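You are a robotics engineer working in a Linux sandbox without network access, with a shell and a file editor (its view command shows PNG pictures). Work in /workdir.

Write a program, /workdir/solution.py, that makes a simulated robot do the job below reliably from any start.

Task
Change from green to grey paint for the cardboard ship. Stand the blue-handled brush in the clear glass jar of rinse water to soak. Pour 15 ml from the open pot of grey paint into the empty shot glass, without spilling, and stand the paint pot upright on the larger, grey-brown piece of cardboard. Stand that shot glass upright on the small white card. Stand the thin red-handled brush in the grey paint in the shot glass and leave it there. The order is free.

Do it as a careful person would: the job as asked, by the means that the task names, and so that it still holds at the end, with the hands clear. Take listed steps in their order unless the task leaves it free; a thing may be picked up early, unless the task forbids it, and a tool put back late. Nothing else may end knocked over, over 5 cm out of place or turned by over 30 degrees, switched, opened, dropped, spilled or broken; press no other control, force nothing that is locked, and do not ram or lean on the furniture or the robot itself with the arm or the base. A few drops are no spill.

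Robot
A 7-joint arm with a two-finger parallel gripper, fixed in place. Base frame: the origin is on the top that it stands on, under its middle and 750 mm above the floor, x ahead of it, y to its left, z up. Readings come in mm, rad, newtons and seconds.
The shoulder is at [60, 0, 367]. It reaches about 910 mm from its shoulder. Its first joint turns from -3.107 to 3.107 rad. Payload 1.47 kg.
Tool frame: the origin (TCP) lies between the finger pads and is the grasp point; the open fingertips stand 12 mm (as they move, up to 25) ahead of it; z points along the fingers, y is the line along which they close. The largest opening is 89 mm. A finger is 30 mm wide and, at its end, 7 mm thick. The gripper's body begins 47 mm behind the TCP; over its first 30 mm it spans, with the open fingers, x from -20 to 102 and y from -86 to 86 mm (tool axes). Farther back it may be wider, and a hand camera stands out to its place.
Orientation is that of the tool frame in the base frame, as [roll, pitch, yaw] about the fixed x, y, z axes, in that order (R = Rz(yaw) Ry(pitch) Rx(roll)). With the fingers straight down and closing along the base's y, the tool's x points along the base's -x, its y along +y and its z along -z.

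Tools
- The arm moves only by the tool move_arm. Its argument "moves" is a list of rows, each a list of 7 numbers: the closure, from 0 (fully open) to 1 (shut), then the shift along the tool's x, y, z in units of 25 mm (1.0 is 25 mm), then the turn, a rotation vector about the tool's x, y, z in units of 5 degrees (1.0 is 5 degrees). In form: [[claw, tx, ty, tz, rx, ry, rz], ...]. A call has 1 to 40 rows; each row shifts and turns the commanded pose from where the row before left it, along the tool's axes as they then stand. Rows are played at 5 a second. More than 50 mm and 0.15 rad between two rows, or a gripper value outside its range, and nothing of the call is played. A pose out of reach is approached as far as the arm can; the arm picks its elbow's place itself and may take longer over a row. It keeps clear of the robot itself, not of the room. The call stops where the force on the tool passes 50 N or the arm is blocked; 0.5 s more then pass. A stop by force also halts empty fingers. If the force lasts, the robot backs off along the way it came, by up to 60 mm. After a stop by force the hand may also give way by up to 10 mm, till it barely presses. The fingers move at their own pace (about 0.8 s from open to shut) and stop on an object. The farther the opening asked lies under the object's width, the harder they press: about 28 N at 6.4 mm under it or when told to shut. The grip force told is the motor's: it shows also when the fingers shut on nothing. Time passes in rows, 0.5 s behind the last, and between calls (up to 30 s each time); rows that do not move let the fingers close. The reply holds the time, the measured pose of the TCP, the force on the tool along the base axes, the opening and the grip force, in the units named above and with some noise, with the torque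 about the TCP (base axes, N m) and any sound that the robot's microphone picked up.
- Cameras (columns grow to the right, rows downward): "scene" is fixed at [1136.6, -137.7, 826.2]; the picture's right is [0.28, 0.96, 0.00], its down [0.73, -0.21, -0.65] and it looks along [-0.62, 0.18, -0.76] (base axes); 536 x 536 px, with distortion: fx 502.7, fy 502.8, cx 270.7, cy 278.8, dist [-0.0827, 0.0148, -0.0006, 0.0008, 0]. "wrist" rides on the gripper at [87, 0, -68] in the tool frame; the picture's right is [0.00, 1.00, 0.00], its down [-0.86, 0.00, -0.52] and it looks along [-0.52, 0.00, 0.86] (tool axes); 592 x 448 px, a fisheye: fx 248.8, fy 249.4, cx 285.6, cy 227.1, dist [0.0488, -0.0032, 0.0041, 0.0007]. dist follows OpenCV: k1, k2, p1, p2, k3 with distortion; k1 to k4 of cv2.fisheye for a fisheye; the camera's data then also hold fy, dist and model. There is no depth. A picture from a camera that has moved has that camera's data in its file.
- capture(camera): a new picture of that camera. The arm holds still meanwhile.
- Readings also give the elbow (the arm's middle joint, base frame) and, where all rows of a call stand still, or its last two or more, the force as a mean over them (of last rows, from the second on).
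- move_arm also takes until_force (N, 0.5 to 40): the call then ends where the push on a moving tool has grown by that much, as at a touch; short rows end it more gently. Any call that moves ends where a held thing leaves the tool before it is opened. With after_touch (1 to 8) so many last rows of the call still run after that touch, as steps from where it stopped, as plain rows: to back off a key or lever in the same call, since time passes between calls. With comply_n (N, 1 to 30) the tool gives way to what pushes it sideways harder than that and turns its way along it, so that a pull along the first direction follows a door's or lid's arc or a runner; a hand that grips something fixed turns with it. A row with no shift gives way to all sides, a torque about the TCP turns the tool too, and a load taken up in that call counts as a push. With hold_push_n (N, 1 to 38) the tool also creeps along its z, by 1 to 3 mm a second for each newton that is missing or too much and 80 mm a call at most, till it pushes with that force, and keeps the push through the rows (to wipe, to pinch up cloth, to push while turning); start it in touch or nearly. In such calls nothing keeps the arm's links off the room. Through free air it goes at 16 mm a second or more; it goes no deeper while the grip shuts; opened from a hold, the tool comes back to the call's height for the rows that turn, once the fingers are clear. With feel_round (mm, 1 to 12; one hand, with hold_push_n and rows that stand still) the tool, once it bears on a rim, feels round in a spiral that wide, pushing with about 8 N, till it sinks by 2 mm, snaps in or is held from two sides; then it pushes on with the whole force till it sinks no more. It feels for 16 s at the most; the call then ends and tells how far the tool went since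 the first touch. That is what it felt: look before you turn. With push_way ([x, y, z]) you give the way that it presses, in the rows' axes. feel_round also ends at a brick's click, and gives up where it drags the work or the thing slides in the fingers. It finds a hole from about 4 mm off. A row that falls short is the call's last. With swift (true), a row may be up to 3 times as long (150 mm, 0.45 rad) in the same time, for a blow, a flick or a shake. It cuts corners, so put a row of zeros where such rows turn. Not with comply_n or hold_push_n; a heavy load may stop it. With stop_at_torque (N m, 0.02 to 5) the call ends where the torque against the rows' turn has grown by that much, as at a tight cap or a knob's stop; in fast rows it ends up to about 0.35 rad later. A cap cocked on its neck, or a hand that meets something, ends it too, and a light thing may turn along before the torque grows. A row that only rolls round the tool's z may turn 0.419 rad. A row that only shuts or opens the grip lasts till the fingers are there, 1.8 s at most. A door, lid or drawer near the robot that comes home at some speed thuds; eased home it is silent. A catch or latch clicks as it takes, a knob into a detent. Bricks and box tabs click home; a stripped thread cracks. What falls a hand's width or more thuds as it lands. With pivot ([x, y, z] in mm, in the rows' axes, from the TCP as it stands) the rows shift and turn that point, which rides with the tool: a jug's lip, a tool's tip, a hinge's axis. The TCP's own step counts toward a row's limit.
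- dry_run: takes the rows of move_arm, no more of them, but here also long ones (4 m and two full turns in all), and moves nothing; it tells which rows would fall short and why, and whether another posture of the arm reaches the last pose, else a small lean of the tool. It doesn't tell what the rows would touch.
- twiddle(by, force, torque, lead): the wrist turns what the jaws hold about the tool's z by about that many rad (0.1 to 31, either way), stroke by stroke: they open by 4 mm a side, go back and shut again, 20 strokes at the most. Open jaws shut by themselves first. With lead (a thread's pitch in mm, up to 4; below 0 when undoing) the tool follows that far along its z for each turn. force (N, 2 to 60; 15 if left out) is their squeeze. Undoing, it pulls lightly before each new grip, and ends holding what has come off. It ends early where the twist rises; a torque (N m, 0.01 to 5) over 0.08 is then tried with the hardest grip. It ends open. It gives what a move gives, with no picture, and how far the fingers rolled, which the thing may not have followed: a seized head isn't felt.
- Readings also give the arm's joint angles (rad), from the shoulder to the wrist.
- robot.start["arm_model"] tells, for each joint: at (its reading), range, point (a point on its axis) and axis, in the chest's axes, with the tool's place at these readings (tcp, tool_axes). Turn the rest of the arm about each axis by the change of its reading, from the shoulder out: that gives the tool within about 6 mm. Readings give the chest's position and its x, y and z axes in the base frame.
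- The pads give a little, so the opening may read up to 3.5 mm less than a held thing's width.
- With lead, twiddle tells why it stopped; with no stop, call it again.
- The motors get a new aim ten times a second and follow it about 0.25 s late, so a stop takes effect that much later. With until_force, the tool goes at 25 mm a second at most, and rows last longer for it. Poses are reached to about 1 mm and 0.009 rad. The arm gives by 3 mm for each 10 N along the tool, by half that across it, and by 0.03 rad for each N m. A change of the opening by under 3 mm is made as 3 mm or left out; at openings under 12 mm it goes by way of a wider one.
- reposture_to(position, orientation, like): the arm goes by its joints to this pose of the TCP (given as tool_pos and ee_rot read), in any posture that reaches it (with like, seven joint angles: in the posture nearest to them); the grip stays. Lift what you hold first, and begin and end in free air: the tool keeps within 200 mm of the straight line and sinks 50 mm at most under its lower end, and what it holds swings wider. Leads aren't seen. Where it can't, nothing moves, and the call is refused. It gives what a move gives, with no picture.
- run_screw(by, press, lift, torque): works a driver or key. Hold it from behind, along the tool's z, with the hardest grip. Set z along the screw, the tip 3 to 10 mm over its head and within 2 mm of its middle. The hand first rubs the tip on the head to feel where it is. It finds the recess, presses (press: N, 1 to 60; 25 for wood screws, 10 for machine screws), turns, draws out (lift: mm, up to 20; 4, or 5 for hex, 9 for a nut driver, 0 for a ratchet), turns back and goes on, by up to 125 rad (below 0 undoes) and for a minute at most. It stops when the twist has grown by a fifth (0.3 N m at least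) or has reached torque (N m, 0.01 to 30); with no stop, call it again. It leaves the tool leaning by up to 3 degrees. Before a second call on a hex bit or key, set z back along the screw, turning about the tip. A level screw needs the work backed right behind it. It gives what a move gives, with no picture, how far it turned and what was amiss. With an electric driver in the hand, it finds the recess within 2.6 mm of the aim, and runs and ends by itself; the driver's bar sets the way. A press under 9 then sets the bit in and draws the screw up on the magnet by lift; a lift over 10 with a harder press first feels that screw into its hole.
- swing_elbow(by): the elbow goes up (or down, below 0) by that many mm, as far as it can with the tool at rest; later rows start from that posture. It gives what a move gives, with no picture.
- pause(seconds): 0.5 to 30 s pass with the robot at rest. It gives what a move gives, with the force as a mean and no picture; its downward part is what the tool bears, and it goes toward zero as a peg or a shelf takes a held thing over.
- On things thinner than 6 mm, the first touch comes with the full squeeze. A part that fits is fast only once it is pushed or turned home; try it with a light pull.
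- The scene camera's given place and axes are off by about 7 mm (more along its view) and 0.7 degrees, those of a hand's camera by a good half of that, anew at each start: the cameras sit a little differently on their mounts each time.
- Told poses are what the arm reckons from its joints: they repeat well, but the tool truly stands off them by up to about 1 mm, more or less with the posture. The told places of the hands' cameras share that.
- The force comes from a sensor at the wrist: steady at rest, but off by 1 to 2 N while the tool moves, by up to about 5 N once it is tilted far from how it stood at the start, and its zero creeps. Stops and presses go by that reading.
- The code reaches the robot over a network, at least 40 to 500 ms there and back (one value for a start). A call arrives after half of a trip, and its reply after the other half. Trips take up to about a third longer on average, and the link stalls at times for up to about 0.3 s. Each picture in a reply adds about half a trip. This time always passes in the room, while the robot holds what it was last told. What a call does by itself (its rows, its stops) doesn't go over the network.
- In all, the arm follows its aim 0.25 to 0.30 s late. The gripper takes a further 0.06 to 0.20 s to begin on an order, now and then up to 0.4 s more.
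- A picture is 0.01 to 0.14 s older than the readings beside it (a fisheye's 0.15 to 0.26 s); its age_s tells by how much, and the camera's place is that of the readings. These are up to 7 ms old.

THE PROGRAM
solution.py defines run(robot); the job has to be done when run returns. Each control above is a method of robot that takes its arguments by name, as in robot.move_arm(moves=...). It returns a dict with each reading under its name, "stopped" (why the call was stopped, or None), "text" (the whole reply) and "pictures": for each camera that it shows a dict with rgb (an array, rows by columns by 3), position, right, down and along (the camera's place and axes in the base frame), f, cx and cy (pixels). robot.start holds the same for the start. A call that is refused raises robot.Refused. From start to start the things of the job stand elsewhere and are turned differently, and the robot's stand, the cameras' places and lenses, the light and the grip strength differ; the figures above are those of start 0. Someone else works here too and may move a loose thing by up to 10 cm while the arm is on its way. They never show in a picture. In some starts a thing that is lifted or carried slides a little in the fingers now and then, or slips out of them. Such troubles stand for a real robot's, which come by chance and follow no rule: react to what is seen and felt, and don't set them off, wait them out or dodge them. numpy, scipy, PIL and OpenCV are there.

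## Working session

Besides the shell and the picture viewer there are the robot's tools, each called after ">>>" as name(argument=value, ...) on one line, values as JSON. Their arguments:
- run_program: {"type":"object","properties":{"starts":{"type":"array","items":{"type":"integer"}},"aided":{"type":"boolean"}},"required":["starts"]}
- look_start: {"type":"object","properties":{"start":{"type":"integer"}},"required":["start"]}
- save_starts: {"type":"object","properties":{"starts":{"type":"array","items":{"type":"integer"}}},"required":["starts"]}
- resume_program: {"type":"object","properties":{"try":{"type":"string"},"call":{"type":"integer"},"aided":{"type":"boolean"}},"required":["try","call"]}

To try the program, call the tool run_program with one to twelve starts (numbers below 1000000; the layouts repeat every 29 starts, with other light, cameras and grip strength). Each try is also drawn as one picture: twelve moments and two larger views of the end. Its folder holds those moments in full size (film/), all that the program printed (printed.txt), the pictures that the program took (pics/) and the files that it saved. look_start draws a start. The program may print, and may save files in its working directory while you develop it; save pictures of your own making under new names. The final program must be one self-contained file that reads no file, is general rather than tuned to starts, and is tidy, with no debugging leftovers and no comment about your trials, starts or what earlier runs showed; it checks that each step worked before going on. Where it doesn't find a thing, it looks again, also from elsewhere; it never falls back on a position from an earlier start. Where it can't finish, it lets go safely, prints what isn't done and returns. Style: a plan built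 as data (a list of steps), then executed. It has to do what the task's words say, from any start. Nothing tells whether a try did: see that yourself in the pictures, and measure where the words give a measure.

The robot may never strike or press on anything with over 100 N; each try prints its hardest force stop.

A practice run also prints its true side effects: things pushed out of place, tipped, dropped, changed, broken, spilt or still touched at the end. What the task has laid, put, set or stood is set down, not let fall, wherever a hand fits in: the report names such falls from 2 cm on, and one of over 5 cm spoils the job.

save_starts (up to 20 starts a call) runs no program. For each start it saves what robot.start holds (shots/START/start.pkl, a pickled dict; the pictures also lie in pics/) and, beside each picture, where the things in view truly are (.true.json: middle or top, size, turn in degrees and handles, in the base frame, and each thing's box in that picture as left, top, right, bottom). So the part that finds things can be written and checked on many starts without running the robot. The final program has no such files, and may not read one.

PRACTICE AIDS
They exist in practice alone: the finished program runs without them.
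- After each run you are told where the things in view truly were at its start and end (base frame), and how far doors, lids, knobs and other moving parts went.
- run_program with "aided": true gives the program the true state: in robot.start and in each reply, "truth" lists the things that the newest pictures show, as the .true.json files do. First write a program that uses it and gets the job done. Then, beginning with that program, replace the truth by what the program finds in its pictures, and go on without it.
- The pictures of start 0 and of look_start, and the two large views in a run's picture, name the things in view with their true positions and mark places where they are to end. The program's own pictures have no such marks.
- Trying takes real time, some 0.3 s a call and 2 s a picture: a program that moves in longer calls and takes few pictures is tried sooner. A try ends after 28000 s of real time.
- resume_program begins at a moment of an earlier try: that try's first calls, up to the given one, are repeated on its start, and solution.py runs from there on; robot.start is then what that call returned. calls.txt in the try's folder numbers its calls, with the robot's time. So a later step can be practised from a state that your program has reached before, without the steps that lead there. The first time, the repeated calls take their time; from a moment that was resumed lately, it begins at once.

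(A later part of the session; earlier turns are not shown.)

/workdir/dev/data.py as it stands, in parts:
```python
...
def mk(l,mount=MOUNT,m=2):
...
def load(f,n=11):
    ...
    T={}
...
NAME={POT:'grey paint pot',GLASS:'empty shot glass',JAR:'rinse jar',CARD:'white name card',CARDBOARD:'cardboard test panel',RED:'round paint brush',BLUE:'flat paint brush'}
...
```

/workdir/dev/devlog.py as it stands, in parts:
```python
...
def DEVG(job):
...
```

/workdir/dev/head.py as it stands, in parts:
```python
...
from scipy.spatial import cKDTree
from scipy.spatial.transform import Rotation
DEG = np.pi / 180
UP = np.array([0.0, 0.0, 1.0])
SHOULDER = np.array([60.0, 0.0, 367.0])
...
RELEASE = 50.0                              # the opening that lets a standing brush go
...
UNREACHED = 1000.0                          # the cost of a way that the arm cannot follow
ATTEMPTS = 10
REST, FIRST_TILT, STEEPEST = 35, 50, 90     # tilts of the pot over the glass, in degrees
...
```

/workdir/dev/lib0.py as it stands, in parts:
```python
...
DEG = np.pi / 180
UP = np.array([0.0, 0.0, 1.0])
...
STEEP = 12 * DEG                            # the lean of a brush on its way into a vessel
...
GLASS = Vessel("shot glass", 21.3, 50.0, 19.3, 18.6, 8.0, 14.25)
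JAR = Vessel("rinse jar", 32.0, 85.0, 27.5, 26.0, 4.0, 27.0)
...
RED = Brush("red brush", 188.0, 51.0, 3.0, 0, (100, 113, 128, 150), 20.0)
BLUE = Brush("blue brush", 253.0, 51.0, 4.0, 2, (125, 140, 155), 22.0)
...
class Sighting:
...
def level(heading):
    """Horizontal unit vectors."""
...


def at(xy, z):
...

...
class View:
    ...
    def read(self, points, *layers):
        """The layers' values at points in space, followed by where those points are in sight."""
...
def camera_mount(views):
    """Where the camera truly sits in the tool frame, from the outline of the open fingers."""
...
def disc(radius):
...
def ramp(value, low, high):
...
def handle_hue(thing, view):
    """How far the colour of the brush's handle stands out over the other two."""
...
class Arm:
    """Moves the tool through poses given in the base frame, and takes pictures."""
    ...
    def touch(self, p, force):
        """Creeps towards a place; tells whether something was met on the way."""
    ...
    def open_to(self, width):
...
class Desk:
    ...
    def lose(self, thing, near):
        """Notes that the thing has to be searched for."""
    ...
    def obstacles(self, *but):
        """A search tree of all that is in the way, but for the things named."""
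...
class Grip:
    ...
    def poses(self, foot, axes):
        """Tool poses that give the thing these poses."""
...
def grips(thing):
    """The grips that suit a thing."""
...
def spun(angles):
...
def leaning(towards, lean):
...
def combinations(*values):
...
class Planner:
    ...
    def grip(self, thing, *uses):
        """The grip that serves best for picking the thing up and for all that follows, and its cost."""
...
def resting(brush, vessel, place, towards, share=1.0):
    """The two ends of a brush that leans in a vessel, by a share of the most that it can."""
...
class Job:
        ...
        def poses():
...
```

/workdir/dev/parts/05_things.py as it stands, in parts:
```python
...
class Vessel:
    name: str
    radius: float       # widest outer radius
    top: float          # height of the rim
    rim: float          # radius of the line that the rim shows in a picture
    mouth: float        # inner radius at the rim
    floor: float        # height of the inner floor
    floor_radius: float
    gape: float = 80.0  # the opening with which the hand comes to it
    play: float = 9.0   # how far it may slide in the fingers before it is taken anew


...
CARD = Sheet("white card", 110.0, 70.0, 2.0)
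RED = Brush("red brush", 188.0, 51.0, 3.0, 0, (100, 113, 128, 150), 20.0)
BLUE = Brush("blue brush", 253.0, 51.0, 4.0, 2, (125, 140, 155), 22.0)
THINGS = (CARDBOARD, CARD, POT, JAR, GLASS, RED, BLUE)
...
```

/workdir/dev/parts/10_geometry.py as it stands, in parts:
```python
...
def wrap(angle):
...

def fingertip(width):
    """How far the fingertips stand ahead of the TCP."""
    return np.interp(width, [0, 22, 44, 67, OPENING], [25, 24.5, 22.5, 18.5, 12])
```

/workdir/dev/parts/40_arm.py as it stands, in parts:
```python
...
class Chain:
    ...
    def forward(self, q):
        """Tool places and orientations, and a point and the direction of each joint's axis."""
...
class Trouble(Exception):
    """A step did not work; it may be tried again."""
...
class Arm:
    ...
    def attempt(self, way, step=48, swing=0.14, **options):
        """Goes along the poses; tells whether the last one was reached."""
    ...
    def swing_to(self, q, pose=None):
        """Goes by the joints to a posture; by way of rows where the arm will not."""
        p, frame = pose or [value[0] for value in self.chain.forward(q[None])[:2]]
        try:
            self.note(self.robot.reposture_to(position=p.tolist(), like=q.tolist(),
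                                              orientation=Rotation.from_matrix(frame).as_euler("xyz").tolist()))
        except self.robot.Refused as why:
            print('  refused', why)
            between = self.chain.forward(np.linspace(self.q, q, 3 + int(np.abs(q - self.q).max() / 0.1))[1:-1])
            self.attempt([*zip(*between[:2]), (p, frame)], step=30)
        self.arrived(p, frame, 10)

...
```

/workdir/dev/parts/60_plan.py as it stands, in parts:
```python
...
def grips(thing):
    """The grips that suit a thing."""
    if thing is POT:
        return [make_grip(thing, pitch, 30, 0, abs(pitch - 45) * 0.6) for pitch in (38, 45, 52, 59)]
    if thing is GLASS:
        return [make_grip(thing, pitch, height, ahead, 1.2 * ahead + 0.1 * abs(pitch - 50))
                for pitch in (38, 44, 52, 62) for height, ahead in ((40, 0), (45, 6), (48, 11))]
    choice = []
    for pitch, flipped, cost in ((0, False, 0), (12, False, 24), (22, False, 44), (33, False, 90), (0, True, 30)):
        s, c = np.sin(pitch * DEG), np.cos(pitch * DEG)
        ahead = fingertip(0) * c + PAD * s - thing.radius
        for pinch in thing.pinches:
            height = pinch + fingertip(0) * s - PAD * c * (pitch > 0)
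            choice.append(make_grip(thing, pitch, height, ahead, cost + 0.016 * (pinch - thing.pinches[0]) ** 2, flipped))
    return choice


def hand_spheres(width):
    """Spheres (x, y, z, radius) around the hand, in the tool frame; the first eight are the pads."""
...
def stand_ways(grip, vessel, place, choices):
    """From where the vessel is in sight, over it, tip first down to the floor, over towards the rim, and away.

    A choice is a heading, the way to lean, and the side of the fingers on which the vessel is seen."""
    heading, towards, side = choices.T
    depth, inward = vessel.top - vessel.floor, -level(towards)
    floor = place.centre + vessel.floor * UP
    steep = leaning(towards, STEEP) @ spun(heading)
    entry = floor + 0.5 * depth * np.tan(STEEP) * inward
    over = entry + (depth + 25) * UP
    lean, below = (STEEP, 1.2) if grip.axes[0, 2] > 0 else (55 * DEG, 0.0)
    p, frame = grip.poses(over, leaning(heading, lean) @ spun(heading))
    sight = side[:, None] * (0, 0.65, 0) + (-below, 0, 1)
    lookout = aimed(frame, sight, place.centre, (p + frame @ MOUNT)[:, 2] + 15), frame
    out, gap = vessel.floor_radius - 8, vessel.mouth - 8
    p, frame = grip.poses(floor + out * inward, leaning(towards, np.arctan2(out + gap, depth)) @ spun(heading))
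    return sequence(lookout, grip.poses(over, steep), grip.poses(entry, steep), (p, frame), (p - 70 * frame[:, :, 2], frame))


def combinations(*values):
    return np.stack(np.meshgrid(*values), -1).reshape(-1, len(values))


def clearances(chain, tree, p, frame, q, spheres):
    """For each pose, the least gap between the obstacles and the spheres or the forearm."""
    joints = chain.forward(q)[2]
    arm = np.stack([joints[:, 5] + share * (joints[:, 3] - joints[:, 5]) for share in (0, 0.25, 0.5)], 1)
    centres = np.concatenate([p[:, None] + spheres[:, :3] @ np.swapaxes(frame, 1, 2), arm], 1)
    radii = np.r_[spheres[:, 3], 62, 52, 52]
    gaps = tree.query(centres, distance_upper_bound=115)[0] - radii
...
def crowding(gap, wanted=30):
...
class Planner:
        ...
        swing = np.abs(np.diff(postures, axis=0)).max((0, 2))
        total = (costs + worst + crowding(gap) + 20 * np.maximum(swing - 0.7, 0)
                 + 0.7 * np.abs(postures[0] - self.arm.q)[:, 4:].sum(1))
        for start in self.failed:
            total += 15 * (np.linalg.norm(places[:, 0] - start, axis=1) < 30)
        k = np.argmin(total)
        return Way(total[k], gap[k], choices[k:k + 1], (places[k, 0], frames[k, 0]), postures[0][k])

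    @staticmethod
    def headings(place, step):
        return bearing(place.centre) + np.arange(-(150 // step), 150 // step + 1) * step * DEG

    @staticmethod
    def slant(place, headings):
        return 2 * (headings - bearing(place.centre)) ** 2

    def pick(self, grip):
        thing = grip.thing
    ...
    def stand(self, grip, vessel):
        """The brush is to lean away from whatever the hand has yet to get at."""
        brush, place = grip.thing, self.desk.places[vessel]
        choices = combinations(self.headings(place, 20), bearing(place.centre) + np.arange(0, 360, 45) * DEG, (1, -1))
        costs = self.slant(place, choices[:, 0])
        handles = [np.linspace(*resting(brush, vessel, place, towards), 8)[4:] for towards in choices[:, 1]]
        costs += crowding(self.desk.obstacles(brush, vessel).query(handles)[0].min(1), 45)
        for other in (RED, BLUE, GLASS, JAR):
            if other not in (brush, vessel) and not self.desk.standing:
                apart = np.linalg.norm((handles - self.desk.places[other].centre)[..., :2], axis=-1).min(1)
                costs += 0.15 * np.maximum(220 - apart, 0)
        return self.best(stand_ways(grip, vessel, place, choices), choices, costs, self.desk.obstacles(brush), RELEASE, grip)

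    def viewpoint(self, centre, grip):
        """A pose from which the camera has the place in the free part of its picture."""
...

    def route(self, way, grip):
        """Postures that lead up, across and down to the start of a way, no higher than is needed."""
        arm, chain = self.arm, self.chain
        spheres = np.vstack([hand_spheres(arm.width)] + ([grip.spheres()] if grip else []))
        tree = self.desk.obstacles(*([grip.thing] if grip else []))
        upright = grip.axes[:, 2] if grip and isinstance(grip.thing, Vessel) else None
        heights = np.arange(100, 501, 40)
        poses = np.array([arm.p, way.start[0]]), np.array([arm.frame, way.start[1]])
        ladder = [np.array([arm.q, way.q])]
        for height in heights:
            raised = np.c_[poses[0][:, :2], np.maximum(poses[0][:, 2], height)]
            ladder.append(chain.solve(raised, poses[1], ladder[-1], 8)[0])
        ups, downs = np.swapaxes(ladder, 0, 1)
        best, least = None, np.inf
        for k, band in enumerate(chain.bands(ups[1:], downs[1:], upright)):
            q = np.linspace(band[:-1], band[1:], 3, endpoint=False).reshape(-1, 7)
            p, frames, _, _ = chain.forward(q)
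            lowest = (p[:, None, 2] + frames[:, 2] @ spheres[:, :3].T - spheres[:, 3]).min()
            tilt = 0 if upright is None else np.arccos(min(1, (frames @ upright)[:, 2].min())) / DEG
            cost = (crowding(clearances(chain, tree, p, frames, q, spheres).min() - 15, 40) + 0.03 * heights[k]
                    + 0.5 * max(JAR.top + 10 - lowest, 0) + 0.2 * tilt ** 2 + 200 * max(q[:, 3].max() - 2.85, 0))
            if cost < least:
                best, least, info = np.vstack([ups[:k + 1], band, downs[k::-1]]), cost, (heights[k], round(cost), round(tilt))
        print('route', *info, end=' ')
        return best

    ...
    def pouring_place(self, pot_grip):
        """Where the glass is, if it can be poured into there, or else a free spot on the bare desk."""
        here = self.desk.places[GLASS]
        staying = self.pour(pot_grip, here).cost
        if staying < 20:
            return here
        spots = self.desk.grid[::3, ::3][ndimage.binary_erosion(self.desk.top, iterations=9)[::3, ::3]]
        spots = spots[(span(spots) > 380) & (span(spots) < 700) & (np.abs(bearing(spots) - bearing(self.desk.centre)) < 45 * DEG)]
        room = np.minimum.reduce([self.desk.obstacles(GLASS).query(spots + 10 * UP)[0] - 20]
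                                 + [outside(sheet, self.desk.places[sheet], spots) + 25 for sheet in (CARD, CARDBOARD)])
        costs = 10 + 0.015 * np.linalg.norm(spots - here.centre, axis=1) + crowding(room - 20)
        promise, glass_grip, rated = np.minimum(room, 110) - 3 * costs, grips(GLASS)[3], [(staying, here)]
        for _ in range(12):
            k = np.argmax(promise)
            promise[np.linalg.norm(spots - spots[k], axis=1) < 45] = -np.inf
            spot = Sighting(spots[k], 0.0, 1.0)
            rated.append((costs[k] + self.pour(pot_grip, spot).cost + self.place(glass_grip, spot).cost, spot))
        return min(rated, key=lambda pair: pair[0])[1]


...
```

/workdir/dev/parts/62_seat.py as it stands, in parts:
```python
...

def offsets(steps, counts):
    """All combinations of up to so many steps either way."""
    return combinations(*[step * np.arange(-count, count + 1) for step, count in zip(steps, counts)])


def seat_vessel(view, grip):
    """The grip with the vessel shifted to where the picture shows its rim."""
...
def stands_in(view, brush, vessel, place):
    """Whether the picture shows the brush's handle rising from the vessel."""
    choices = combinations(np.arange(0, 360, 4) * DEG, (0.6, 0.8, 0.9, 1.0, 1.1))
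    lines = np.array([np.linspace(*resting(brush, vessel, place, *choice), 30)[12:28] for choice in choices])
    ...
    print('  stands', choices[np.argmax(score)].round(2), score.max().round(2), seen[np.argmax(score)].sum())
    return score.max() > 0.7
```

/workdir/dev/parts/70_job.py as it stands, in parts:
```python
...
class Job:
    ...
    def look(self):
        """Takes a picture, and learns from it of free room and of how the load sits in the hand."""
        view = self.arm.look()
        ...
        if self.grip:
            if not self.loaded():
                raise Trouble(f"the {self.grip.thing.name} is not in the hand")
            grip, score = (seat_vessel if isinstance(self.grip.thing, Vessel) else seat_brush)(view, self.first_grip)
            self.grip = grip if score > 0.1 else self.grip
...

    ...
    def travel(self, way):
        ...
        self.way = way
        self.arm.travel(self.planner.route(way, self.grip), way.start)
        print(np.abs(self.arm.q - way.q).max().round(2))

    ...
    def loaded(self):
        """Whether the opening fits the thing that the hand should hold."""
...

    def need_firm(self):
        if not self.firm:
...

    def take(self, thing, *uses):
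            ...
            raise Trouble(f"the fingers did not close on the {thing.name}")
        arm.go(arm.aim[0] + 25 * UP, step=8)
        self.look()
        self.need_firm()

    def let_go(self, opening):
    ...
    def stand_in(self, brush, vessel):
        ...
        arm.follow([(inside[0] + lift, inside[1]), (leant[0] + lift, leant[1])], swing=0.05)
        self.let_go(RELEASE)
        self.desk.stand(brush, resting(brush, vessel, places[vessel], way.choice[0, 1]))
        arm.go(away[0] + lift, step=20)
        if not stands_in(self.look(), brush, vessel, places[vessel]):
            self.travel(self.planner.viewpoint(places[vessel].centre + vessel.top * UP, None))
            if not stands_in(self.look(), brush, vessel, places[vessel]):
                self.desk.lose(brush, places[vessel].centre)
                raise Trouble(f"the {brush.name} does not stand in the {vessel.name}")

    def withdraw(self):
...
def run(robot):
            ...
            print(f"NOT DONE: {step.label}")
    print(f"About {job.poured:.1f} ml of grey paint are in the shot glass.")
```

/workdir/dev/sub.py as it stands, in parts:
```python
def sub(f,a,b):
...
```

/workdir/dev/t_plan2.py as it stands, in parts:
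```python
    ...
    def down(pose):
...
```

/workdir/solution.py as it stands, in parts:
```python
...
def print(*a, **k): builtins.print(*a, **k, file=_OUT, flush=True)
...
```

View /workdir/runs/026_start40/film.png

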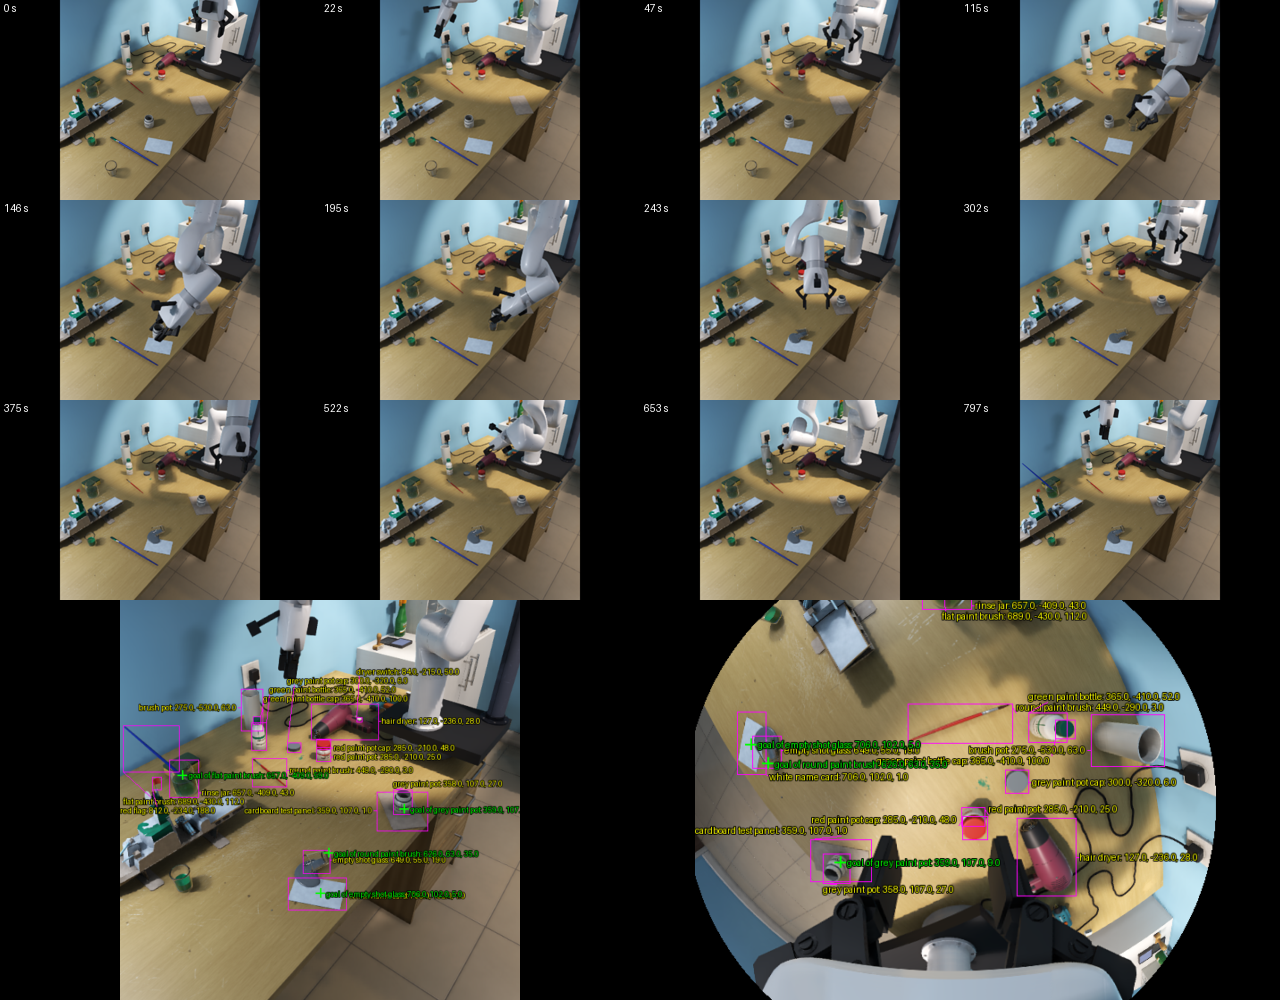

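```bash
cd /workdir; grep -B8 -A3 'left the tool' runs/021_start10/dev.txt | cut -c1-160 | head -30; cat dev/lib0.py > solution.py; cat >> solution.py <<'E'

def run(robot):
    r = robot.move_arm(moves=[[1,0,0,0,0,0,0]])
    R = Rotation.from_euler("xyz", r["ee_rot"]).as_matrix()
    for k in range(16):
        r = robot.move_arm(moves=[[1, *(float(v) for v in (8*UP) @ R / 25), 0, 0, 0]])
        print(r['clock'], r['tool_pos'][2], r['gripper_width'], r['finger_force'], r['stopped'], [(x['centre'], x['tilt']) for x in r['truth'] if x['name']=='empty shot glass'])
        if r['stopped']: break
E
```

```text
  touch True [ 0.5 -0.5  0.4] inhand [-0.9  1.2 -0.2] tilt 0 vs 0
  spot shot glass 0.86 1.5 err [1.3 2.5]
pour 15 ml of grey paint into the shot glass
  way 4 67 [-0.7  0.6 -0.   2.5 -2.  -0.8  0. ] route 100 3 0 0.02
  spot grey paint pot 0.59 2.4 err [-1.   0.1]
  spot grey paint pot 0.74 1.0 err [-0.3  0.8]
  grip 43.5 [ 0.5 -1.   0.3] inhand [ 0.3 -0.7  0.7] tilt 1 vs 0 0
  seat [2.1 0.  1.5] 0.34 43.5 inhand [-1.3 -0.7 -0.5] tilt 1 vs 0
  way 7 90 [ 0.5  0.9 -0.   1.4 -0.8  1.2  2.2] route 180 5 0   [stop] 66 the held thing left the tool; the commanded pose is now the measured one
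  the arm was stopped (the held thing left the tool; the commanded pose is now the measured one)
  way 21 99 [ 0.8  0.1 -0.   2.5 -0.5  0.8  2.5] route 100 3 0 0.05
  spot grey paint pot 0.52 12.0 err [2.3 0.9]
  way 6 67 [-0.7  0.6 -0.   2.5 -2.  -0.8  0.1] route 100 3 0 0.02
--
  seat [ 1.1 -2.4 -4.9] 0.2 7.2 inhand [-1.6  1.2  1.8] tilt 83 vs 79
  touch True [ 0.3 -0.4  0.2] inhand [-1.2  1.5  1. ] tilt 82 vs 78
  stands [5.86 0.6 ] 1.0 16
stand the red brush in the shot glass
  way 74 11 [-0.3 -0.2 -0.   2.8 -0.   0.7  1.6] route 100 3 0 0.06
  spot red brush 0.89 4.6 err [ 1.7 -2.8]
  touch True [-0.1 -0.4  3.3] 23.5
  grip 6.0 [-0.1  0.3  1.6] inhand [-2.1  1.1  1.9] tilt 17 vs 0 0
  way 3 39 [ 0.7  1.2 -0.1  0.9 -1.6  1.1  2.1] route 300 9 0   [stop] 166 the held thing left the tool; the commanded pose is now the measured one
  the arm was stopped (the held thing left the tool; the commanded pose is now the measured one)
  way 27 95 [ 0.7  0.  -0.   2.4 -0.3  1.3  2.8] route 300 9 0 0.01
  spot red brush 0.93 131.9 err [ 2.7 -0.8]
  way 136 3 [-0.3 -0.2 -0.   2.8  0.   0.7  1.6] route 100 3 0 0.01
```

>>> resume_program(try="026_start40", call=121, aided=true)

```text
start 40: the program ran to its end; ended at 253 s after 17 calls; force stops 0; side effects: spare glass is still touched; picture: runs/027_start40/film.png
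truly, at the start (base frame, mm): flat paint brush middle [792.0, 32.0, 4.0], turned -86.0 degrees; rinse jar middle [657.0, -409.0, 43.0], turned 177.0 degrees; grey paint pot middle [638.0, -9.0, 25.0], turned 10.0 degrees; empty shot glass middle [912.0, 47.0, 25.0], turned 132.0 degrees; cardboard test panel middle [359.0, 107.0, 1.0], turned -133.0 degrees; white name card middle [706.0, 102.0, 1.0], turned -65.0 degrees; round paint brush middle [449.0, -290.0, 3.0], turned -104.0 degrees
truly, at the end (base frame, mm): flat paint brush middle [792.0, 32.0, 4.0], turned -86.0 degrees; rinse jar middle [657.0, -409.0, 43.0], turned 177.0 degrees; grey paint pot middle [358.0, 107.0, 27.0], turned 61.0 degrees; empty shot glass middle [587.0, 93.0, 144.0], turned 115.0 degrees; cardboard test panel middle [359.0, 107.0, 1.0], turned -133.0 degrees; white name card middle [706.0, 102.0, 1.0], turned -65.0 degrees; round paint brush middle [449.0, -290.0, 3.0], turned -104.0 degrees; red flag middle [812.0, -234.0, 188.0], turned 174.0 degrees; shot glass of paint middle [874.0, -130.0, 25.0], turned 180.0 degrees; cardboard ship middle [834.0, -235.0, 93.0], turned 174.0 degrees
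truly, parts that move: dryer switch slides from 0 (shut) to 22 (open) mm: -0 at the start, -0 to -0 on the way, -0 at the end; gun turret turns from 0 (shut) to 70 (open) degrees: 45 at the start, 45 to 45 on the way, 45 at the end
238.5 72.7 42.0 27.8 None [([587.0, 92.0, 58.0], 0)]
239.4 80.7 42.0 0.8 None [([586.0, 93.0, 36.0], 4)]
240.4 88.9 41.5 27.9 None [([587.0, 93.0, 40.0], 4)]
241.4 96.3 41.5 27.9 None [([587.0, 93.0, 47.0], 4)]
242.3 104.3 41.5 28.0 None [([587.0, 94.0, 55.0], 4)]
243.3 112.9 41.5 27.7 None [([587.0, 93.0, 64.0], 4)]
244.2 120.8 41.5 28.0 None [([587.0, 93.0, 72.0], 4)]
245.1 128.7 41.5 28.1 None [([587.0, 93.0, 80.0], 4)]
246.1 136.7 41.5 27.4 None [([587.0, 93.0, 88.0], 4)]
247.1 145.3 41.5 28.3 None [([588.0, 93.0, 96.0], 4)]
248.1 153.2 41.5 27.9 None [([587.0, 93.0, 104.0], 4)]
249.0 160.7 41.5 28.0 None [([588.0, 92.0, 112.0], 4)]
250.2 168.4 41.5 27.8 None [([587.0, 94.0, 120.0], 4)]
251.1 176.2 41.5 27.8 None [([587.0, 93.0, 127.0], 4)]
252.1 184.8 41.5 28.1 None [([587.0, 93.0, 136.0], 4)]
253.1 192.3 41.5 27.9 None [([587.0, 93.0, 144.0], 4)]
```

```bash
cd /workdir; python3 - <<'E'
import pickle
D=pickle.load(open('/workdir/runs/026_start40/log.pkl','rb')); print(D['start'].keys())
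E
cat dev/lib0.py > solution.py; cat >> solution.py <<'E'

def run(robot):
    r = robot.move_arm(moves=[[0.1,0,0,0,0,0,0]])
    R = Rotation.from_euler("xyz", r["ee_rot"]).as_matrix()
    def go(c, d, n=1):
        r = robot.move_arm(moves=[[c, *(float(v) for v in np.array(d) @ R / 25 / n), 0, 0, 0]] * n); show(r); return r
    def show(r): print(r['clock'], r['tool_pos'][2], r['gripper_width'], r['finger_force'], r['stopped'], [(x['centre'], x['tilt']) for x in r['truth'] if x['name']=='empty shot glass'])
    go(0.1, 60 * R[:, 2] - 10 * UP, 5); go(1, (0,0,0), 2); r = go(1, 25 * UP, 4)
    show(robot.reposture_to(position=[r['tool_pos'][0], r['tool_pos'][1], 170], orientation=r['ee_rot'], like=r['joint angles']))
    go(1, (0,0,0), 5)
E
```

```text
dict_keys(['stopped', 'text', 'clock', 'tool_pos', 'ee_rot', 'force', 'torque', 'gripper_width', 'finger_force', 'joint angles', 'elbow', 'chest position', 'chest axes', 'truth', 'pictures', 'arm_model'])
```

>>> resume_program(try="026_start40", call=116, aided=true)

```text
start 40: the program ran to its end; ended at 239 s after 6 calls; force stops 0; side effects: none; picture: runs/028_start40/film.png
truly, at the start (base frame, mm): flat paint brush middle [792.0, 32.0, 4.0], turned -86.0 degrees; rinse jar middle [657.0, -409.0, 43.0], turned 177.0 degrees; grey paint pot middle [638.0, -9.0, 25.0], turned 10.0 degrees; empty shot glass middle [912.0, 47.0, 25.0], turned 132.0 degrees; cardboard test panel middle [359.0, 107.0, 1.0], turned -133.0 degrees; white name card middle [706.0, 102.0, 1.0], turned -65.0 degrees; round paint brush middle [449.0, -290.0, 3.0], turned -104.0 degrees
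truly, at the end (base frame, mm): flat paint brush middle [792.0, 32.0, 4.0], turned -86.0 degrees; rinse jar middle [657.0, -409.0, 43.0], turned 177.0 degrees; grey paint pot middle [358.0, 107.0, 27.0], turned 61.0 degrees; empty shot glass middle [590.0, 112.0, 25.0], turned 111.0 degrees; cardboard test panel middle [359.0, 107.0, 1.0], turned -133.0 degrees; white name card middle [706.0, 102.0, 1.0], turned -65.0 degrees; round paint brush middle [449.0, -290.0, 3.0], turned -104.0 degrees; shot glass of paint middle [874.0, -130.0, 25.0], turned 180.0 degrees; red flag middle [812.0, -234.0, 188.0], turned 174.0 degrees; cardboard ship middle [834.0, -235.0, 93.0], turned 174.0 degrees; red paint pot cap middle [285.0, -210.0, 48.0], turned 180.0 degrees
truly, parts that move: dryer switch slides from 0 (shut) to 22 (open) mm: -0 at the start, -0 to -0 on the way, -0 at the end; gun turret turns from 0 (shut) to 70 (open) degrees: 45 at the start, 45 to 45 on the way, 45 at the end
232.2 30.4 80.0 0.1 None [([588.0, 91.0, 25.0], 0)]
234.5 29.5 42.5 25.8 None [([587.0, 92.0, 25.0], 0)]
236.0 55.4 42.5 26.1 None [([587.0, 92.0, 51.0], 0)]
237.6 147.2 0.0 2.5 the held thing left the tool; the commanded pose is now the measured one [([590.0, 112.0, 25.0], 0)]
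239.4 145.2 0.0 23.0 None [([590.0, 112.0, 25.0], 0)]
```

```bash
cd /workdir; cat > dev/x_release.py <<'E'

import pickle
def run(robot):
    robot.start = {**pickle.load(open('/workdir/runs/026_start31/log.pkl','rb'))['start'], **robot.start}
    last = {}
    class W:
        start = robot.start; Refused = robot.Refused
        def move_arm(s, **k):
            r = robot.move_arm(**k); last.update({t['name']: t for t in r['truth']}); return r
    arm = Arm(W()); arm.open_to(0); rng = np.random.default_rng(1)
    def brush():
        t = last['round paint brush']; towards = t['yaw'] * DEG + np.pi; lean = (90 - t['tilt']) * DEG
        return np.array(t['centre']) - 94 * (np.cos(lean) * UP + np.sin(lean) * level(towards)), towards, lean
    tip, heading, lean = brush(); grip = grips(RED)[0]
    for out, gap, lift, count in ((10.25, 13.6, 0.0, 12), (8.25, 12.1, 0.0, 8), (6.25, 10.6, 0.0, 8), (10.25, 13.6, 3.0, 6), (6.25, 10.6, 2.0, 8), (6.25, 10.6, 4.0, 8)):
      print('\n', out, gap, lift)
      for k in range(count):
        g = at(last['empty shot glass']['centre'], 2); floor = g + 8 * UP
        arm.go(arm.p + 5 * UP, step=5)
        arm.go(*grip.poses(floor + 6 * UP - 4 * level(heading), leaning(heading, STEEP) @ spun(heading)), swing=0.07)
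        e = rng.normal(0, 1.5, 3) * (1, 1, 0); da = rng.normal(0, 1) * DEG
        p, frame = grip.poses(floor + e - out * level(heading), leaning(heading, np.arctan2(out + gap, 42) + da) @ spun(heading))
        arm.go(p + 4 * UP, frame, swing=0.05)
        arm.touch(p - 6 * UP, 2); dz = arm.p[2] - p[2]
        if lift: arm.go(arm.p + lift * UP)
        tip0, _, lean0 = brush(); g1 = last['empty shot glass']
        arm.open_to(50); tip, towards, lean = brush()
        print(f"e{e @ level(heading):+.0f} dz{dz:+.0f} tip{(tip0 - floor) @ level(heading):.0f},{tip0[2] - floor[2]:.0f} L{lean0 / DEG:.0f} g{np.linalg.norm(g1['centre'][:2] - g[:2]):.0f}/{g1['tilt']}>z{last['round paint brush']['centre'][2]:.0f} L{lean / DEG:.0f}", end='; ')
        if lean > 55 * DEG: return
        p, frame = grip.poses(tip, leaning(towards, lean) @ spun(towards))
        arm.go(arm.p - 20 * arm.frame[:, 2]); arm.go(p - 20 * frame[:, 2], frame); arm.go(p, step=10); arm.open_to(0)
        if arm.width < 3: print('missed'); return
E
cat dev/lib0.py dev/x_release.py > solution.py
```

```text
(no output)
```

>>> resume_program(try="026_start31", call=187, aided=true)

```text
start 31: the program ran to its end; ended at 634 s after 163 calls; force stops 0; side effects: brush round is still touched; picture: runs/029_start31/film.png
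truly, at the start (base frame, mm): flat paint brush middle [528.0, 373.0, 4.0], turned 38.0 degrees; rinse jar middle [585.0, 130.0, 43.0], turned 167.0 degrees; grey paint pot middle [342.0, 373.0, 25.0], turned 177.0 degrees; empty shot glass middle [442.0, 561.0, 25.0], turned -65.0 degrees; cardboard test panel middle [258.0, 251.0, 1.0], turned -26.0 degrees; white name card middle [492.0, 683.0, 1.0], turned 94.0 degrees; round paint brush middle [433.0, 226.0, 3.0], turned 136.0 degrees
truly, at the end (base frame, mm): flat paint brush middle [622.0, 138.0, 112.0], turned -168.0 degrees; rinse jar middle [585.0, 130.0, 43.0], turned 167.0 degrees; grey paint pot middle [257.0, 252.0, 27.0], turned -176.0 degrees; empty shot glass middle [488.0, 679.0, 27.0], turned -79.0 degrees; cardboard test panel middle [258.0, 251.0, 1.0], turned -26.0 degrees; white name card middle [492.0, 683.0, 1.0], turned 94.0 degrees; round paint brush middle [512.0, 715.0, 86.0], turned -123.0 degrees; shot glass of paint middle [674.0, 491.0, 25.0], turned -135.0 degrees; gun turret middle [778.0, 450.0, 99.0], turned to 45.0 degrees (shut 0.0, open 70.0); cardboard ship middle [720.0, 389.0, 93.0], turned -140.0 degrees; red flag middle [705.0, 374.0, 188.0], turned -140.0 degrees
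truly, parts that move: dryer switch slides from 0 (shut) to 22 (open) mm: -0 at the start, -0 to -0 on the way, -0 at the end; glue gun trigger slides from 0 (shut) to 11 (open) mm: -0 at the start, -0 to -0 on the way, -0 at the end; gun turret turns from 0 (shut) to 70 (open) degrees: 45 at the start, 45 to 45 on the way, 45 at the end

 10.25 13.6 0.0
e+1 dz+3 tip-13,-0 L30 g1/0>z87 L34; e+1 dz-1 tip-11,-1 L31 g0/0>z87 L34; e+1 dz-2 tip-12,0 L33 g0/0>z87 L34; e-1 dz-1 tip-11,-1 L31 g1/0>z87 L34; e-0 dz-1 tip-11,-0 L30 g1/0>z88 L35; e-0 dz-0 tip-11,-1 L31 g0/0>z87 L34; e-5 dz-2 tip-15,-0 L30 g3/0>z87 L34; e+0 dz-1 tip-10,-0 L29 g0/0>z88 L35; e+2 dz-1 tip-10,-1 L31 g0/1>z87 L34; e-3 dz-1 tip-14,-0 L30 g0/0>z87 L34; e-2 dz-2 tip-14,-0 L30 g1/0>z88 L35; e+0 dz-0 tip-11,-0 L30 g0/0>z88 L35; 
 8.25 12.1 0.0
e+2 dz-1 tip-8,-0 L26 g1/0>z88 L35; e-0 dz-0 tip-8,-0 L25 g0/0>z88 L35; e+1 dz-0 tip-8,-0 L26 g0/0>z88 L35; e+0 dz-2 tip-9,-0 L26 g1/0>z88 L34; e-0 dz-0 tip-11,0 L28 g0/0>z88 L35; e-1 dz-2 tip-9,-0 L26 g1/0>z88 L35; missed
```

```bash
cd /workdir; python3 - <<'E'
s=open('dev/x_release.py').read()
s=s.replace("((10.25, 13.6, 0.0, 12), (8.25, 12.1, 0.0, 8), (6.25, 10.6, 0.0, 8), (10.25, 13.6, 3.0, 6), (6.25, 10.6, 2.0, 8), (6.25, 10.6, 4.0, 8))","((10.25, 13.6, 2.0, 6), (6.25, 10.6, 0.0, 8), (6.25, 10.6, 2.0, 10), (6.25, 10.6, 4.0, 10))")
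s=s.replace("grip = grips(RED)[0]","grip = grips(RED)[0]; grip.foot[2] -= 2").replace("if arm.width < 3: print('missed'); return","if arm.width < 3: print('missed', arm.width, last['round paint brush']); return")
open('dev/x_release.py','w').write(s)
E
cat dev/lib0.py dev/x_release.py > solution.py
```

```text
(no output)
```

>>> resume_program(try="026_start31", call=187, aided=true)

```text
start 31: the program ran to its end; ended at 493 s after 75 calls; force stops 0; side effects: none; picture: runs/030_start31/film.png
truly, at the start (base frame, mm): flat paint brush middle [528.0, 373.0, 4.0], turned 38.0 degrees; rinse jar middle [585.0, 130.0, 43.0], turned 167.0 degrees; grey paint pot middle [342.0, 373.0, 25.0], turned 177.0 degrees; empty shot glass middle [442.0, 561.0, 25.0], turned -65.0 degrees; cardboard test panel middle [258.0, 251.0, 1.0], turned -26.0 degrees; white name card middle [492.0, 683.0, 1.0], turned 94.0 degrees; round paint brush middle [433.0, 226.0, 3.0], turned 136.0 degrees
truly, at the end (base frame, mm): flat paint brush middle [622.0, 138.0, 112.0], turned -168.0 degrees; rinse jar middle [585.0, 130.0, 43.0], turned 167.0 degrees; grey paint pot middle [257.0, 252.0, 27.0], turned -176.0 degrees; empty shot glass middle [492.0, 683.0, 26.0], turned -76.0 degrees; cardboard test panel middle [258.0, 251.0, 1.0], turned -26.0 degrees; white name card middle [492.0, 683.0, 1.0], turned 94.0 degrees; round paint brush middle [548.0, 759.0, 30.0], turned -129.0 degrees; shot glass of paint middle [674.0, 491.0, 25.0], turned -135.0 degrees; gun turret middle [778.0, 450.0, 99.0], turned to 45.0 degrees (shut 0.0, open 70.0); cardboard ship middle [720.0, 389.0, 93.0], turned -140.0 degrees; red flag middle [705.0, 374.0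, 188.0], turned -140.0 degrees
truly, parts that move: gun turret turns from 0 (shut) to 70 (open) degrees: 45 at the start, 45 to 45 on the way, 45 at the end

 10.25 13.6 2.0
e+1 dz+3 tip-12,3 L30 g1/0>z87 L34; e+1 dz+0 tip-8,3 L30 g0/0>z87 L34; e+1 dz-2 tip-12,1 L32 g0/0>z87 L34; e-1 dz-3 tip-15,1 L32 g1/0>z87 L35; e-0 dz-1 tip-11,3 L30 g1/0>z87 L34; e-0 dz-1 tip-11,1 L31 g0/0>z87 L34; 
 6.25 10.6 0.0
e-5 dz-0 tip-10,-1 L21 g0/0>z88 L36; e+0 dz-1 tip-7,-1 L21 g1/0>z30 L72;
```

```bash
cd /workdir/dev; cat > t_stands.py <<'E'
from data import *
def sc(view, brush, vessel, place, shares, a, b):
    choices = combinations(np.arange(0, 360, 3) * DEG, shares)
    lines = np.array([np.linspace(*resting(brush, vessel, place, *choice), 30)[a:b] for choice in choices])
    tint, seen = view.read(lines, cv2.dilate(ramp(handle_hue(brush, view), 0.45, 0.7), disc(2)))
    score = (tint * seen).sum(1) / np.maximum(seen.sum(1), 8)
    return score.max()
out=[]
for f in sorted(glob.glob('/workdir/runs/02[3-6]*/log.pkl')):
    D=pickle.load(open(f,'rb')); L=D['log']; mount=camera_mount([mk(l) for l in L[:13]])
    for l in L:
        if l['tag']=='look/stand_in' and l['w']>40:
            T={t['name']:t for t in l['truth']}
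            for brush,vessel in ((RED,GLASS),(BLUE,JAR)):
                t=T.get(NAME[vessel])
                if t and np.linalg.norm(l['p'][:2]-t['centre'][:2])<130 and NAME[brush] in T:
                    pl=Sighting(at(t['centre'],2*(vessel is GLASS))+(1.5,-1.5,0),0,1); v=mk(l,mount)
                    r=[sc(v,brush,vessel,pl,*x) for x in (((0.6,0.8,0.9,1,1.1),12,28),((0.9,0.95,1,1.05,1.1),12,28),((0.9,0.95,1,1.05,1.1),18,29))]
                    if min(r)<0.93 or T[NAME[brush]]['centre'][2]<80: print(f.split('/')[-2],brush.name,T[NAME[brush]]['centre'][2],np.round(r,2))
                    out.append(r)
print(len(out))
E
python3 t_stands.py; cat t_plan2.py
```

```text
023_start14 red brush 88.0 [0.99 0.99 0.9 ]
023_start15 red brush 88.0 [0.99 0.99 0.93]
025_start47 red brush 88.0 [0.7  0.7  0.47]
026_start31 red brush 32.0 [0.46 0.44 0.18]
026_start31 red brush 32.0 [0.67 0.66 0.67]
72
from data import *
import lib0, os, io, contextlib
def desc(g): 
    f=g.axes.T; return ("F" if g.axes[0,2]<0 else "")+f"p{abs(np.arcsin(-f[2,2])/DEG):.0f}h{-(g.axes.T@g.foot)[2]:.0f}"
def layouts():
    M={}
    for f in sorted(glob.glob('/workdir/runs/0[12]*/log.pkl')):
        if int(f.split('runs/')[1][:3])>=20: M[int(f.split('start')[1].split('/')[0])%29]=f
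    return [M[k] for k in sorted(M)]
def getdesk(f):
    c=f.replace('log.pkl','desk2.pkl')
    if not os.path.exists(c):
        D=pickle.load(open(f,'rb'))
        n=[i for i,l in enumerate(D['log']) if 'look_from' not in l['tag']][0]; L=D['log'][:n][-13:]
        mount=camera_mount([mk(l) for l in L]); V=[mk(l,mount) for l in L]
        d=Desk(V,np.mean([bearing(v.p) for v in V[5:8]])); T={}
        for l in L[::-1]:
            for t in l.get('truth') or []: T[t['name']]=t
        for th in THINGS: d.note(th,truth_sighting(T[NAME[th]]))
        S=D['start']; S.pop('pictures'); pickle.dump((d,S),open(c,'wb'))
    d,S=pickle.load(open(c,'rb'))
    d.places={next(t for t in THINGS if t.name==k.name):v for k,v in d.places.items()}; d.trees={}
    return d,S
if __name__=='__main__':
  for f in layouts()[int(sys.argv[1])::int(sys.argv[2])]:
    t0=time.time(); d,S=getdesk(f)
    class R: start=S
    A=Arm(R); P=Planner(A,d); pl=d.places
    def put(q): A.q=q; A.p,A.frame=[v[0] for v in A.chain.forward(q[None])[:2]]
    def go(w,g=None):
        A.width=2*g.thing.radius if g else 80
        b=io.StringIO()
        with contextlib.redirect_stdout(b): P.route(w,g)
        put(w.q); r=int(b.getvalue().split()[2]); return f"{w.cost:.0f}"+(f"g{w.gap:.0f}" if w.gap<12 else "")+(f"r{r}" if r>25 else "")
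    def down(pose):
        q=A.q[None]
        for _ in range(2): q,_m=A.chain.solve(pose[0][None],pose[1][None],q)
        put(q[0])
    def take(th,*uses):
        g,c=P.grip(th,*uses); w=P.pick(g); s=desc(g)+' '+go(w); p,fr=only(pick_ways(g,pl[th],w.choice))[-1]; down((p+25*UP,fr)); return g,s
    o=f.split('start')[1].split('/')[0]
    here=P.pour(grips(POT)[1],pl[GLASS]); o+=f" stay {here.cost:.0f}"
    spot=P.pouring_place(grips(POT)[1])
    if spot is not pl[GLASS]:
        g,s=take(GLASS,lambda g:P.place(g,spot)); o+=f' MOVE {np.linalg.norm(spot.centre-pl[GLASS].centre):.0f} {s} {go(P.place(g,spot),g)}'; d.note(GLASS,spot)
    g,s=take(POT,lambda g:P.pour(g,pl[GLASS]),lambda g:P.place(g,pl[CARDBOARD],CARDBOARD))
    o+=f" |POT {s} {go(P.pour(g,pl[GLASS]),g)} {go(P.place(g,pl[CARDBOARD],CARDBOARD),g)}"
    d.note(POT,Sighting(pl[CARDBOARD].centre,0,1))
    g,s=take(GLASS,lambda g:P.place(g,pl[CARD],CARD)); w=P.place(g,pl[CARD],CARD)
    o+=f" |GL {s} {go(w,g)}"
    d.note(GLASS,Sighting(pl[CARD].centre+at(w.choice[0,1:],2),0,1))
    for b,v in ((BLUE,JAR),(RED,GLASS)):
        g,s=take(b,lambda g:P.stand(g,v)); A.width=6; t=P.turning(P.stand(g,v),g); dist=np.linalg.norm((t.start[0]-A.p)[:2]); st=go(t,g); q0=A.q; w=P.stand(g,v)
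        o+=f" |{b.name[:3]} {s} T{dist:.0f}:{st} dq{np.abs(w.q-q0)[4:].max():.1f} {go(w,g)}"
        d.stand(b,resting(b,v,pl[v],w.choice[0,1]))
    print(o,f'{time.time()-t0:.0f}s',flush=True)
```

```bash
cd /workdir/dev; cp -r parts parts_v026; python3 - <<'E'
from sub import sub
sub('05_things.py','''    gape: float
    play''','''    gape: float
    margin: float       # how far it is kept from the wall of the vessel that it is stood in
    play''')
sub('05_things.py','(100, 113, 128, 150), 20.0)','(100, 113, 128, 150), 20.0, 3.7)')
sub('05_things.py','(125, 140, 155), 22.0)','(125, 140, 155), 22.0, 7.5)')
sub('60_plan.py','out, gap = vessel.floor_radius - 8, vessel.mouth - 8','out, gap = vessel.floor_radius - grip.thing.margin, vessel.mouth - grip.thing.margin - 1')
sub('60_plan.py','np.arange(0, 360, 45) * DEG, (1, -1))','np.arange(0, 360, 30) * DEG, (1, -1))')
sub('60_plan.py','''1.2 * ahead + 0.1 * abs(pitch - 50))
                for pitch in (38, 44, 52, 62) for height, ahead in ((40, 0), (45, 6), (48, 11))]''','''0.6 * (height - 31) + 1.2 * ahead + 0.1 * abs(pitch - 50))
                for pitch in (38, 44, 52, 62) for height, ahead in ((31, 0), (40, 0), (45, 6), (48, 11))]''')
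sub('60_plan.py','grips(GLASS)[3]','grips(GLASS)[4]')
sub('60_plan.py','''    def route(self, way, grip):
        """Postures that lead up, across and down to the start of a way, no higher than is needed."""''','''    def way_out(self, grip):
        """The nearest place at the hand's height from which it can rise without its load meeting anything overhead."""
        shifts, spheres = offsets((30, 30, 0), (3, 3, 0)), np.vstack([hand_spheres(self.arm.width), grip.spheres()])
        ways = np.concatenate([np.linspace(0.25, 1, 4)[:, None, None] * shifts, shifts + np.arange(20, 121, 20)[:, None, None] * UP])
        centres = self.arm.p + ways[:, :, None] + spheres[:, :3] @ self.arm.frame.T
        gaps = (self.desk.obstacles(grip.thing).query(centres)[0] - spheres[:, 3]).min(2)
        return self.arm.p + shifts[np.argmin(crowding(gaps, 12).sum(0) + 0.5 * np.linalg.norm(shifts, axis=1))]

    def route(self, way, grip):
        """Postures that lead up, no higher than is needed, and those that lead across and down to the start of a way."""''')
sub('60_plan.py','best, least, info = np.vstack([ups[:k + 1], band, downs[k::-1]]), cost,','best, least, info = (ups[:k + 2], np.vstack([band, downs[k::-1]])), cost,')
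sub('70_job.py','''        self.arm.travel(self.planner.route(way, self.grip), way.start)
''','''        rise, onward = self.planner.route(way, self.grip)
        if self.grip and isinstance(self.grip.thing, Vessel):
            self.arm.attempt([self.arm.chain.pose(rise[-1])], step=GENTLE)
            self.need_load()
            rise = rise[:0]
        self.arm.travel(np.vstack([rise, onward]), way.start)
''')
sub('70_job.py','''            if not self.loaded():
                raise Trouble(f"the {self.grip.thing.name} is not in the hand")
''','''            self.need_load()
''')
sub('70_job.py','''    def need_firm(self):''','''    def need_load(self):
        if not self.loaded():
            raise Trouble(f"the {self.grip.thing.name} is not in the hand")

    def need_firm(self):''')
sub('70_job.py','''        arm.go(arm.aim[0] + 25 * UP, step=8)
        self.look()
        self.need_firm()
''','''        arm.go(arm.aim[0] + 25 * UP, step=GENTLE)
        self.look()
        self.need_firm()
        if isinstance(thing, Brush):
            arm.attempt([(self.planner.way_out(self.grip), frame)], step=15)
            self.need_load()
''')
sub('70_job.py','''        self.let_go(RELEASE)
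        self.desk.stand(brush, resting(brush, vessel, places[vessel], way.choice[0, 1]))
        arm.go(away[0] + lift, step=20)
        if not stands_in(self.look(), brush, vessel, places[vessel]):
            self.travel(self.planner.viewpoint(places[vessel].centre + vessel.top * UP, None))
            if not stands_in(self.look(), brush, vessel, places[vessel]):
                self.desk.lose(brush, places[vessel].centre)
                raise Trouble(f"the {brush.name} does not stand in the {vessel.name}")
''','''        arm.touch(leant[0] + lift - 6 * UP, 2)
        print('  touch', (arm.p - leant[0]).round(1), DEVG(self))
        self.let_go(RELEASE)
        self.desk.stand(brush, resting(brush, vessel, places[vessel], way.choice[0, 1]))
        arm.go(away[0] + lift, step=20)
        self.need_standing(brush, vessel, way.choice[0, 1])

    def need_standing(self, brush, vessel, towards):
        """Looks whether the brush rises from the vessel, and in doubt also from both sides of it."""
        place = self.desk.places[vessel]
        for aside in (0, 90, -90):
            if aside:
                self.travel(self.planner.viewpoint(place.centre + vessel.top * UP + aside * level(towards + np.pi / 2), None))
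            if stands_in(self.look(), brush, vessel, place):
                return
        self.desk.lose(brush, place.centre)
        raise Trouble(f"the {brush.name} does not stand in the {vessel.name}")
''')
sub('62_seat.py','(0.6, 0.8, 0.9, 1.0, 1.1))','(0.8, 0.9, 0.95, 1.0, 1.05, 1.1))')
sub('62_seat.py','np.arange(0, 360, 4) * DEG, (0.8','np.arange(0, 360, 3) * DEG, (0.8')
sub('62_seat.py','score.max() > 0.7','score.max() > 0.82')
sub('62_seat.py','''def offsets(steps, counts):
    """All combinations of up to so many steps either way."""
    return combinations(*[step * np.arange(-count, count + 1) for step, count in zip(steps, counts)])


''','')
sub('60_plan.py','''def combinations(*values):
    return np.stack(np.meshgrid(*values), -1).reshape(-1, len(values))


''','')
sub('10_geometry.py','''def fingertip(width):''','''def combinations(*values):
    return np.stack(np.meshgrid(*values), -1).reshape(-1, len(values))


def offsets(steps, counts):
    """All combinations of up to so many steps either way."""
    return combinations(*[step * np.arange(-count, count + 1) for step, count in zip(steps, counts)])


def fingertip(width):''')
sub('40_arm.py','''    @staticmethod
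    def seed(''','''    def pose(self, q):
        return [value[0] for value in self.forward(q[None])[:2]]

    @staticmethod
    def seed(''')
sub('40_arm.py','p, frame = pose or [value[0] for value in self.chain.forward(q[None])[:2]]','p, frame = pose or self.chain.pose(q)')
sub('70_job.py','''print(f"About {job.poured:.1f} ml of grey paint are in the shot glass.")''','''print(f"About {job.poured:.1f} ml of grey paint were poured.")''')
s=open('head.py').read().replace("ATTEMPTS = 10","GENTLE = 8.0                                # mm a row when an open vessel is lifted\nATTEMPTS = 10").replace("import Rotation\n","import Rotation\n\n"); open('head.py','w').write(s)
s=open('t_plan2.py').read()
s=s.replace('''A.width=6; t=P.turning(P.stand(g,v),g); dist=np.linalg.norm((t.start[0]-A.p)[:2]); st=go(t,g); q0=A.q; w=P.stand(g,v)''','''A.width=6; out=P.way_out(g); dist=np.linalg.norm(out-A.p); down((out,A.frame)); w=P.stand(g,v)''').replace('''T{dist:.0f}:{st} dq{np.abs(w.q-q0)[4:].max():.1f} {go(w,g)}"''','''"+(f"OUT{dist:.0f} " if dist else "")+f"L{wrap(w.choice[0,1]-w.choice[0,0])/DEG:.0f} {go(w,g)}"''').replace("runs/0[12]*/log.pkl","runs/0[123]*/log.pkl")
open('t_plan2.py','w').write(s)
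E
sh mk.sh; (timeout 570 python3 t_plan2.py 0 2 > /tmp/p0.txt 2>&1 &); timeout 570 python3 t_plan2.py 1 2 > /tmp/p1.txt 2>&1; sleep 5; cat /tmp/p0.txt /tmp/p1.txt
```

```text
29 stay 1022 MOVE 202 p62h31 4 1 |POT p45h30 2 4 18 |GL p44h31 3 9 |blu p0h140 12 L60 7 |red p0h100 4 L0 2 49s
31 stay 338 MOVE 36 p52h31 2 0 |POT p45h30 3 8 10 |GL p52h31 2 1 |blu p0h140 17 L20 5 |red p0h100 3 L0 2 44s
33 stay 5 |POT p45h30 6 3 6 |GL p38h31 5 2 |blu p0h125 15 L70 15 |red p0h100 17 L0 2 46s
35 stay 1013 MOVE 141 p52h31 2 2 |POT p45h30 3 6 9 |GL p52h31 2 1 |blu p0h140 2 L60 8 |red p0h100 13 L-30 2 42s
37 stay 4 |POT p45h30 22 4 8 |GL p44h31 1 1 |blu p0h140 12 L60 4 |red p22h108 18 OUT30 L0 1 40s
39 stay 1023 MOVE 172 p52h31 3 1 |POT p45h30 4 6 3 |GL p52h31 2 1 |blu p0h140 10 L40 3 |red p12h91 54g6 L0 2 35s
30 stay 4 |POT p45h30 8 3 14 |GL p44h31 3 5 |blu p0h140 13 L60 5 |red p0h100 19 L0 2 38s
32 stay 1016 MOVE 199 p52h31 2 1 |POT p45h30 3 6 35 |GL p52h31 3 1 |blu p0h140 11 L70 15 |red p0h128 23g7 L0 2 41s
34 stay 1023 MOVE 200 p62h31 5 2 |POT p45h30 8 3 13 |GL p52h31 2 2 |blu p0h140 2 L60 6 |red p0h100 15 L0 1 47s
36 stay 1013 MOVE 291 p52h31 2 3 |POT p45h30 4 4 5 |GL p52h31 1 1 |blu p0h140 4 L60 5 |red p0h100 13 L0 2 38s
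38 stay 6 |POT p45h30 8 9 22 |GL p44h31 5 39 |blu p0h140 3 L10 24 |red p0h100 4 L30 2 59s
40 stay 1018 MOVE 400 p38h48 19 3 |POT p45h30 1 6 11 |GL p52h31 2 1 |blu p0h140 31 L0 3 |red p0h100 3 L-40 3 44s
Traceback (most recent call last):
  File "/workdir/dev/t_plan2.py", line 26, in <module>
    t0=time.time(); d,S=getdesk(f)
                        ~~~~~~~^^^
  File "/workdir/dev/t_plan2.py", line 21, in getdesk
    d,S=pickle.load(open(c,'rb'))
        ~~~~~~~~~~~^^^^^^^^^^^^^^
  File "<string>", line 30, in __hash__
AttributeError: 'Brush' object has no attribute 'margin'
```

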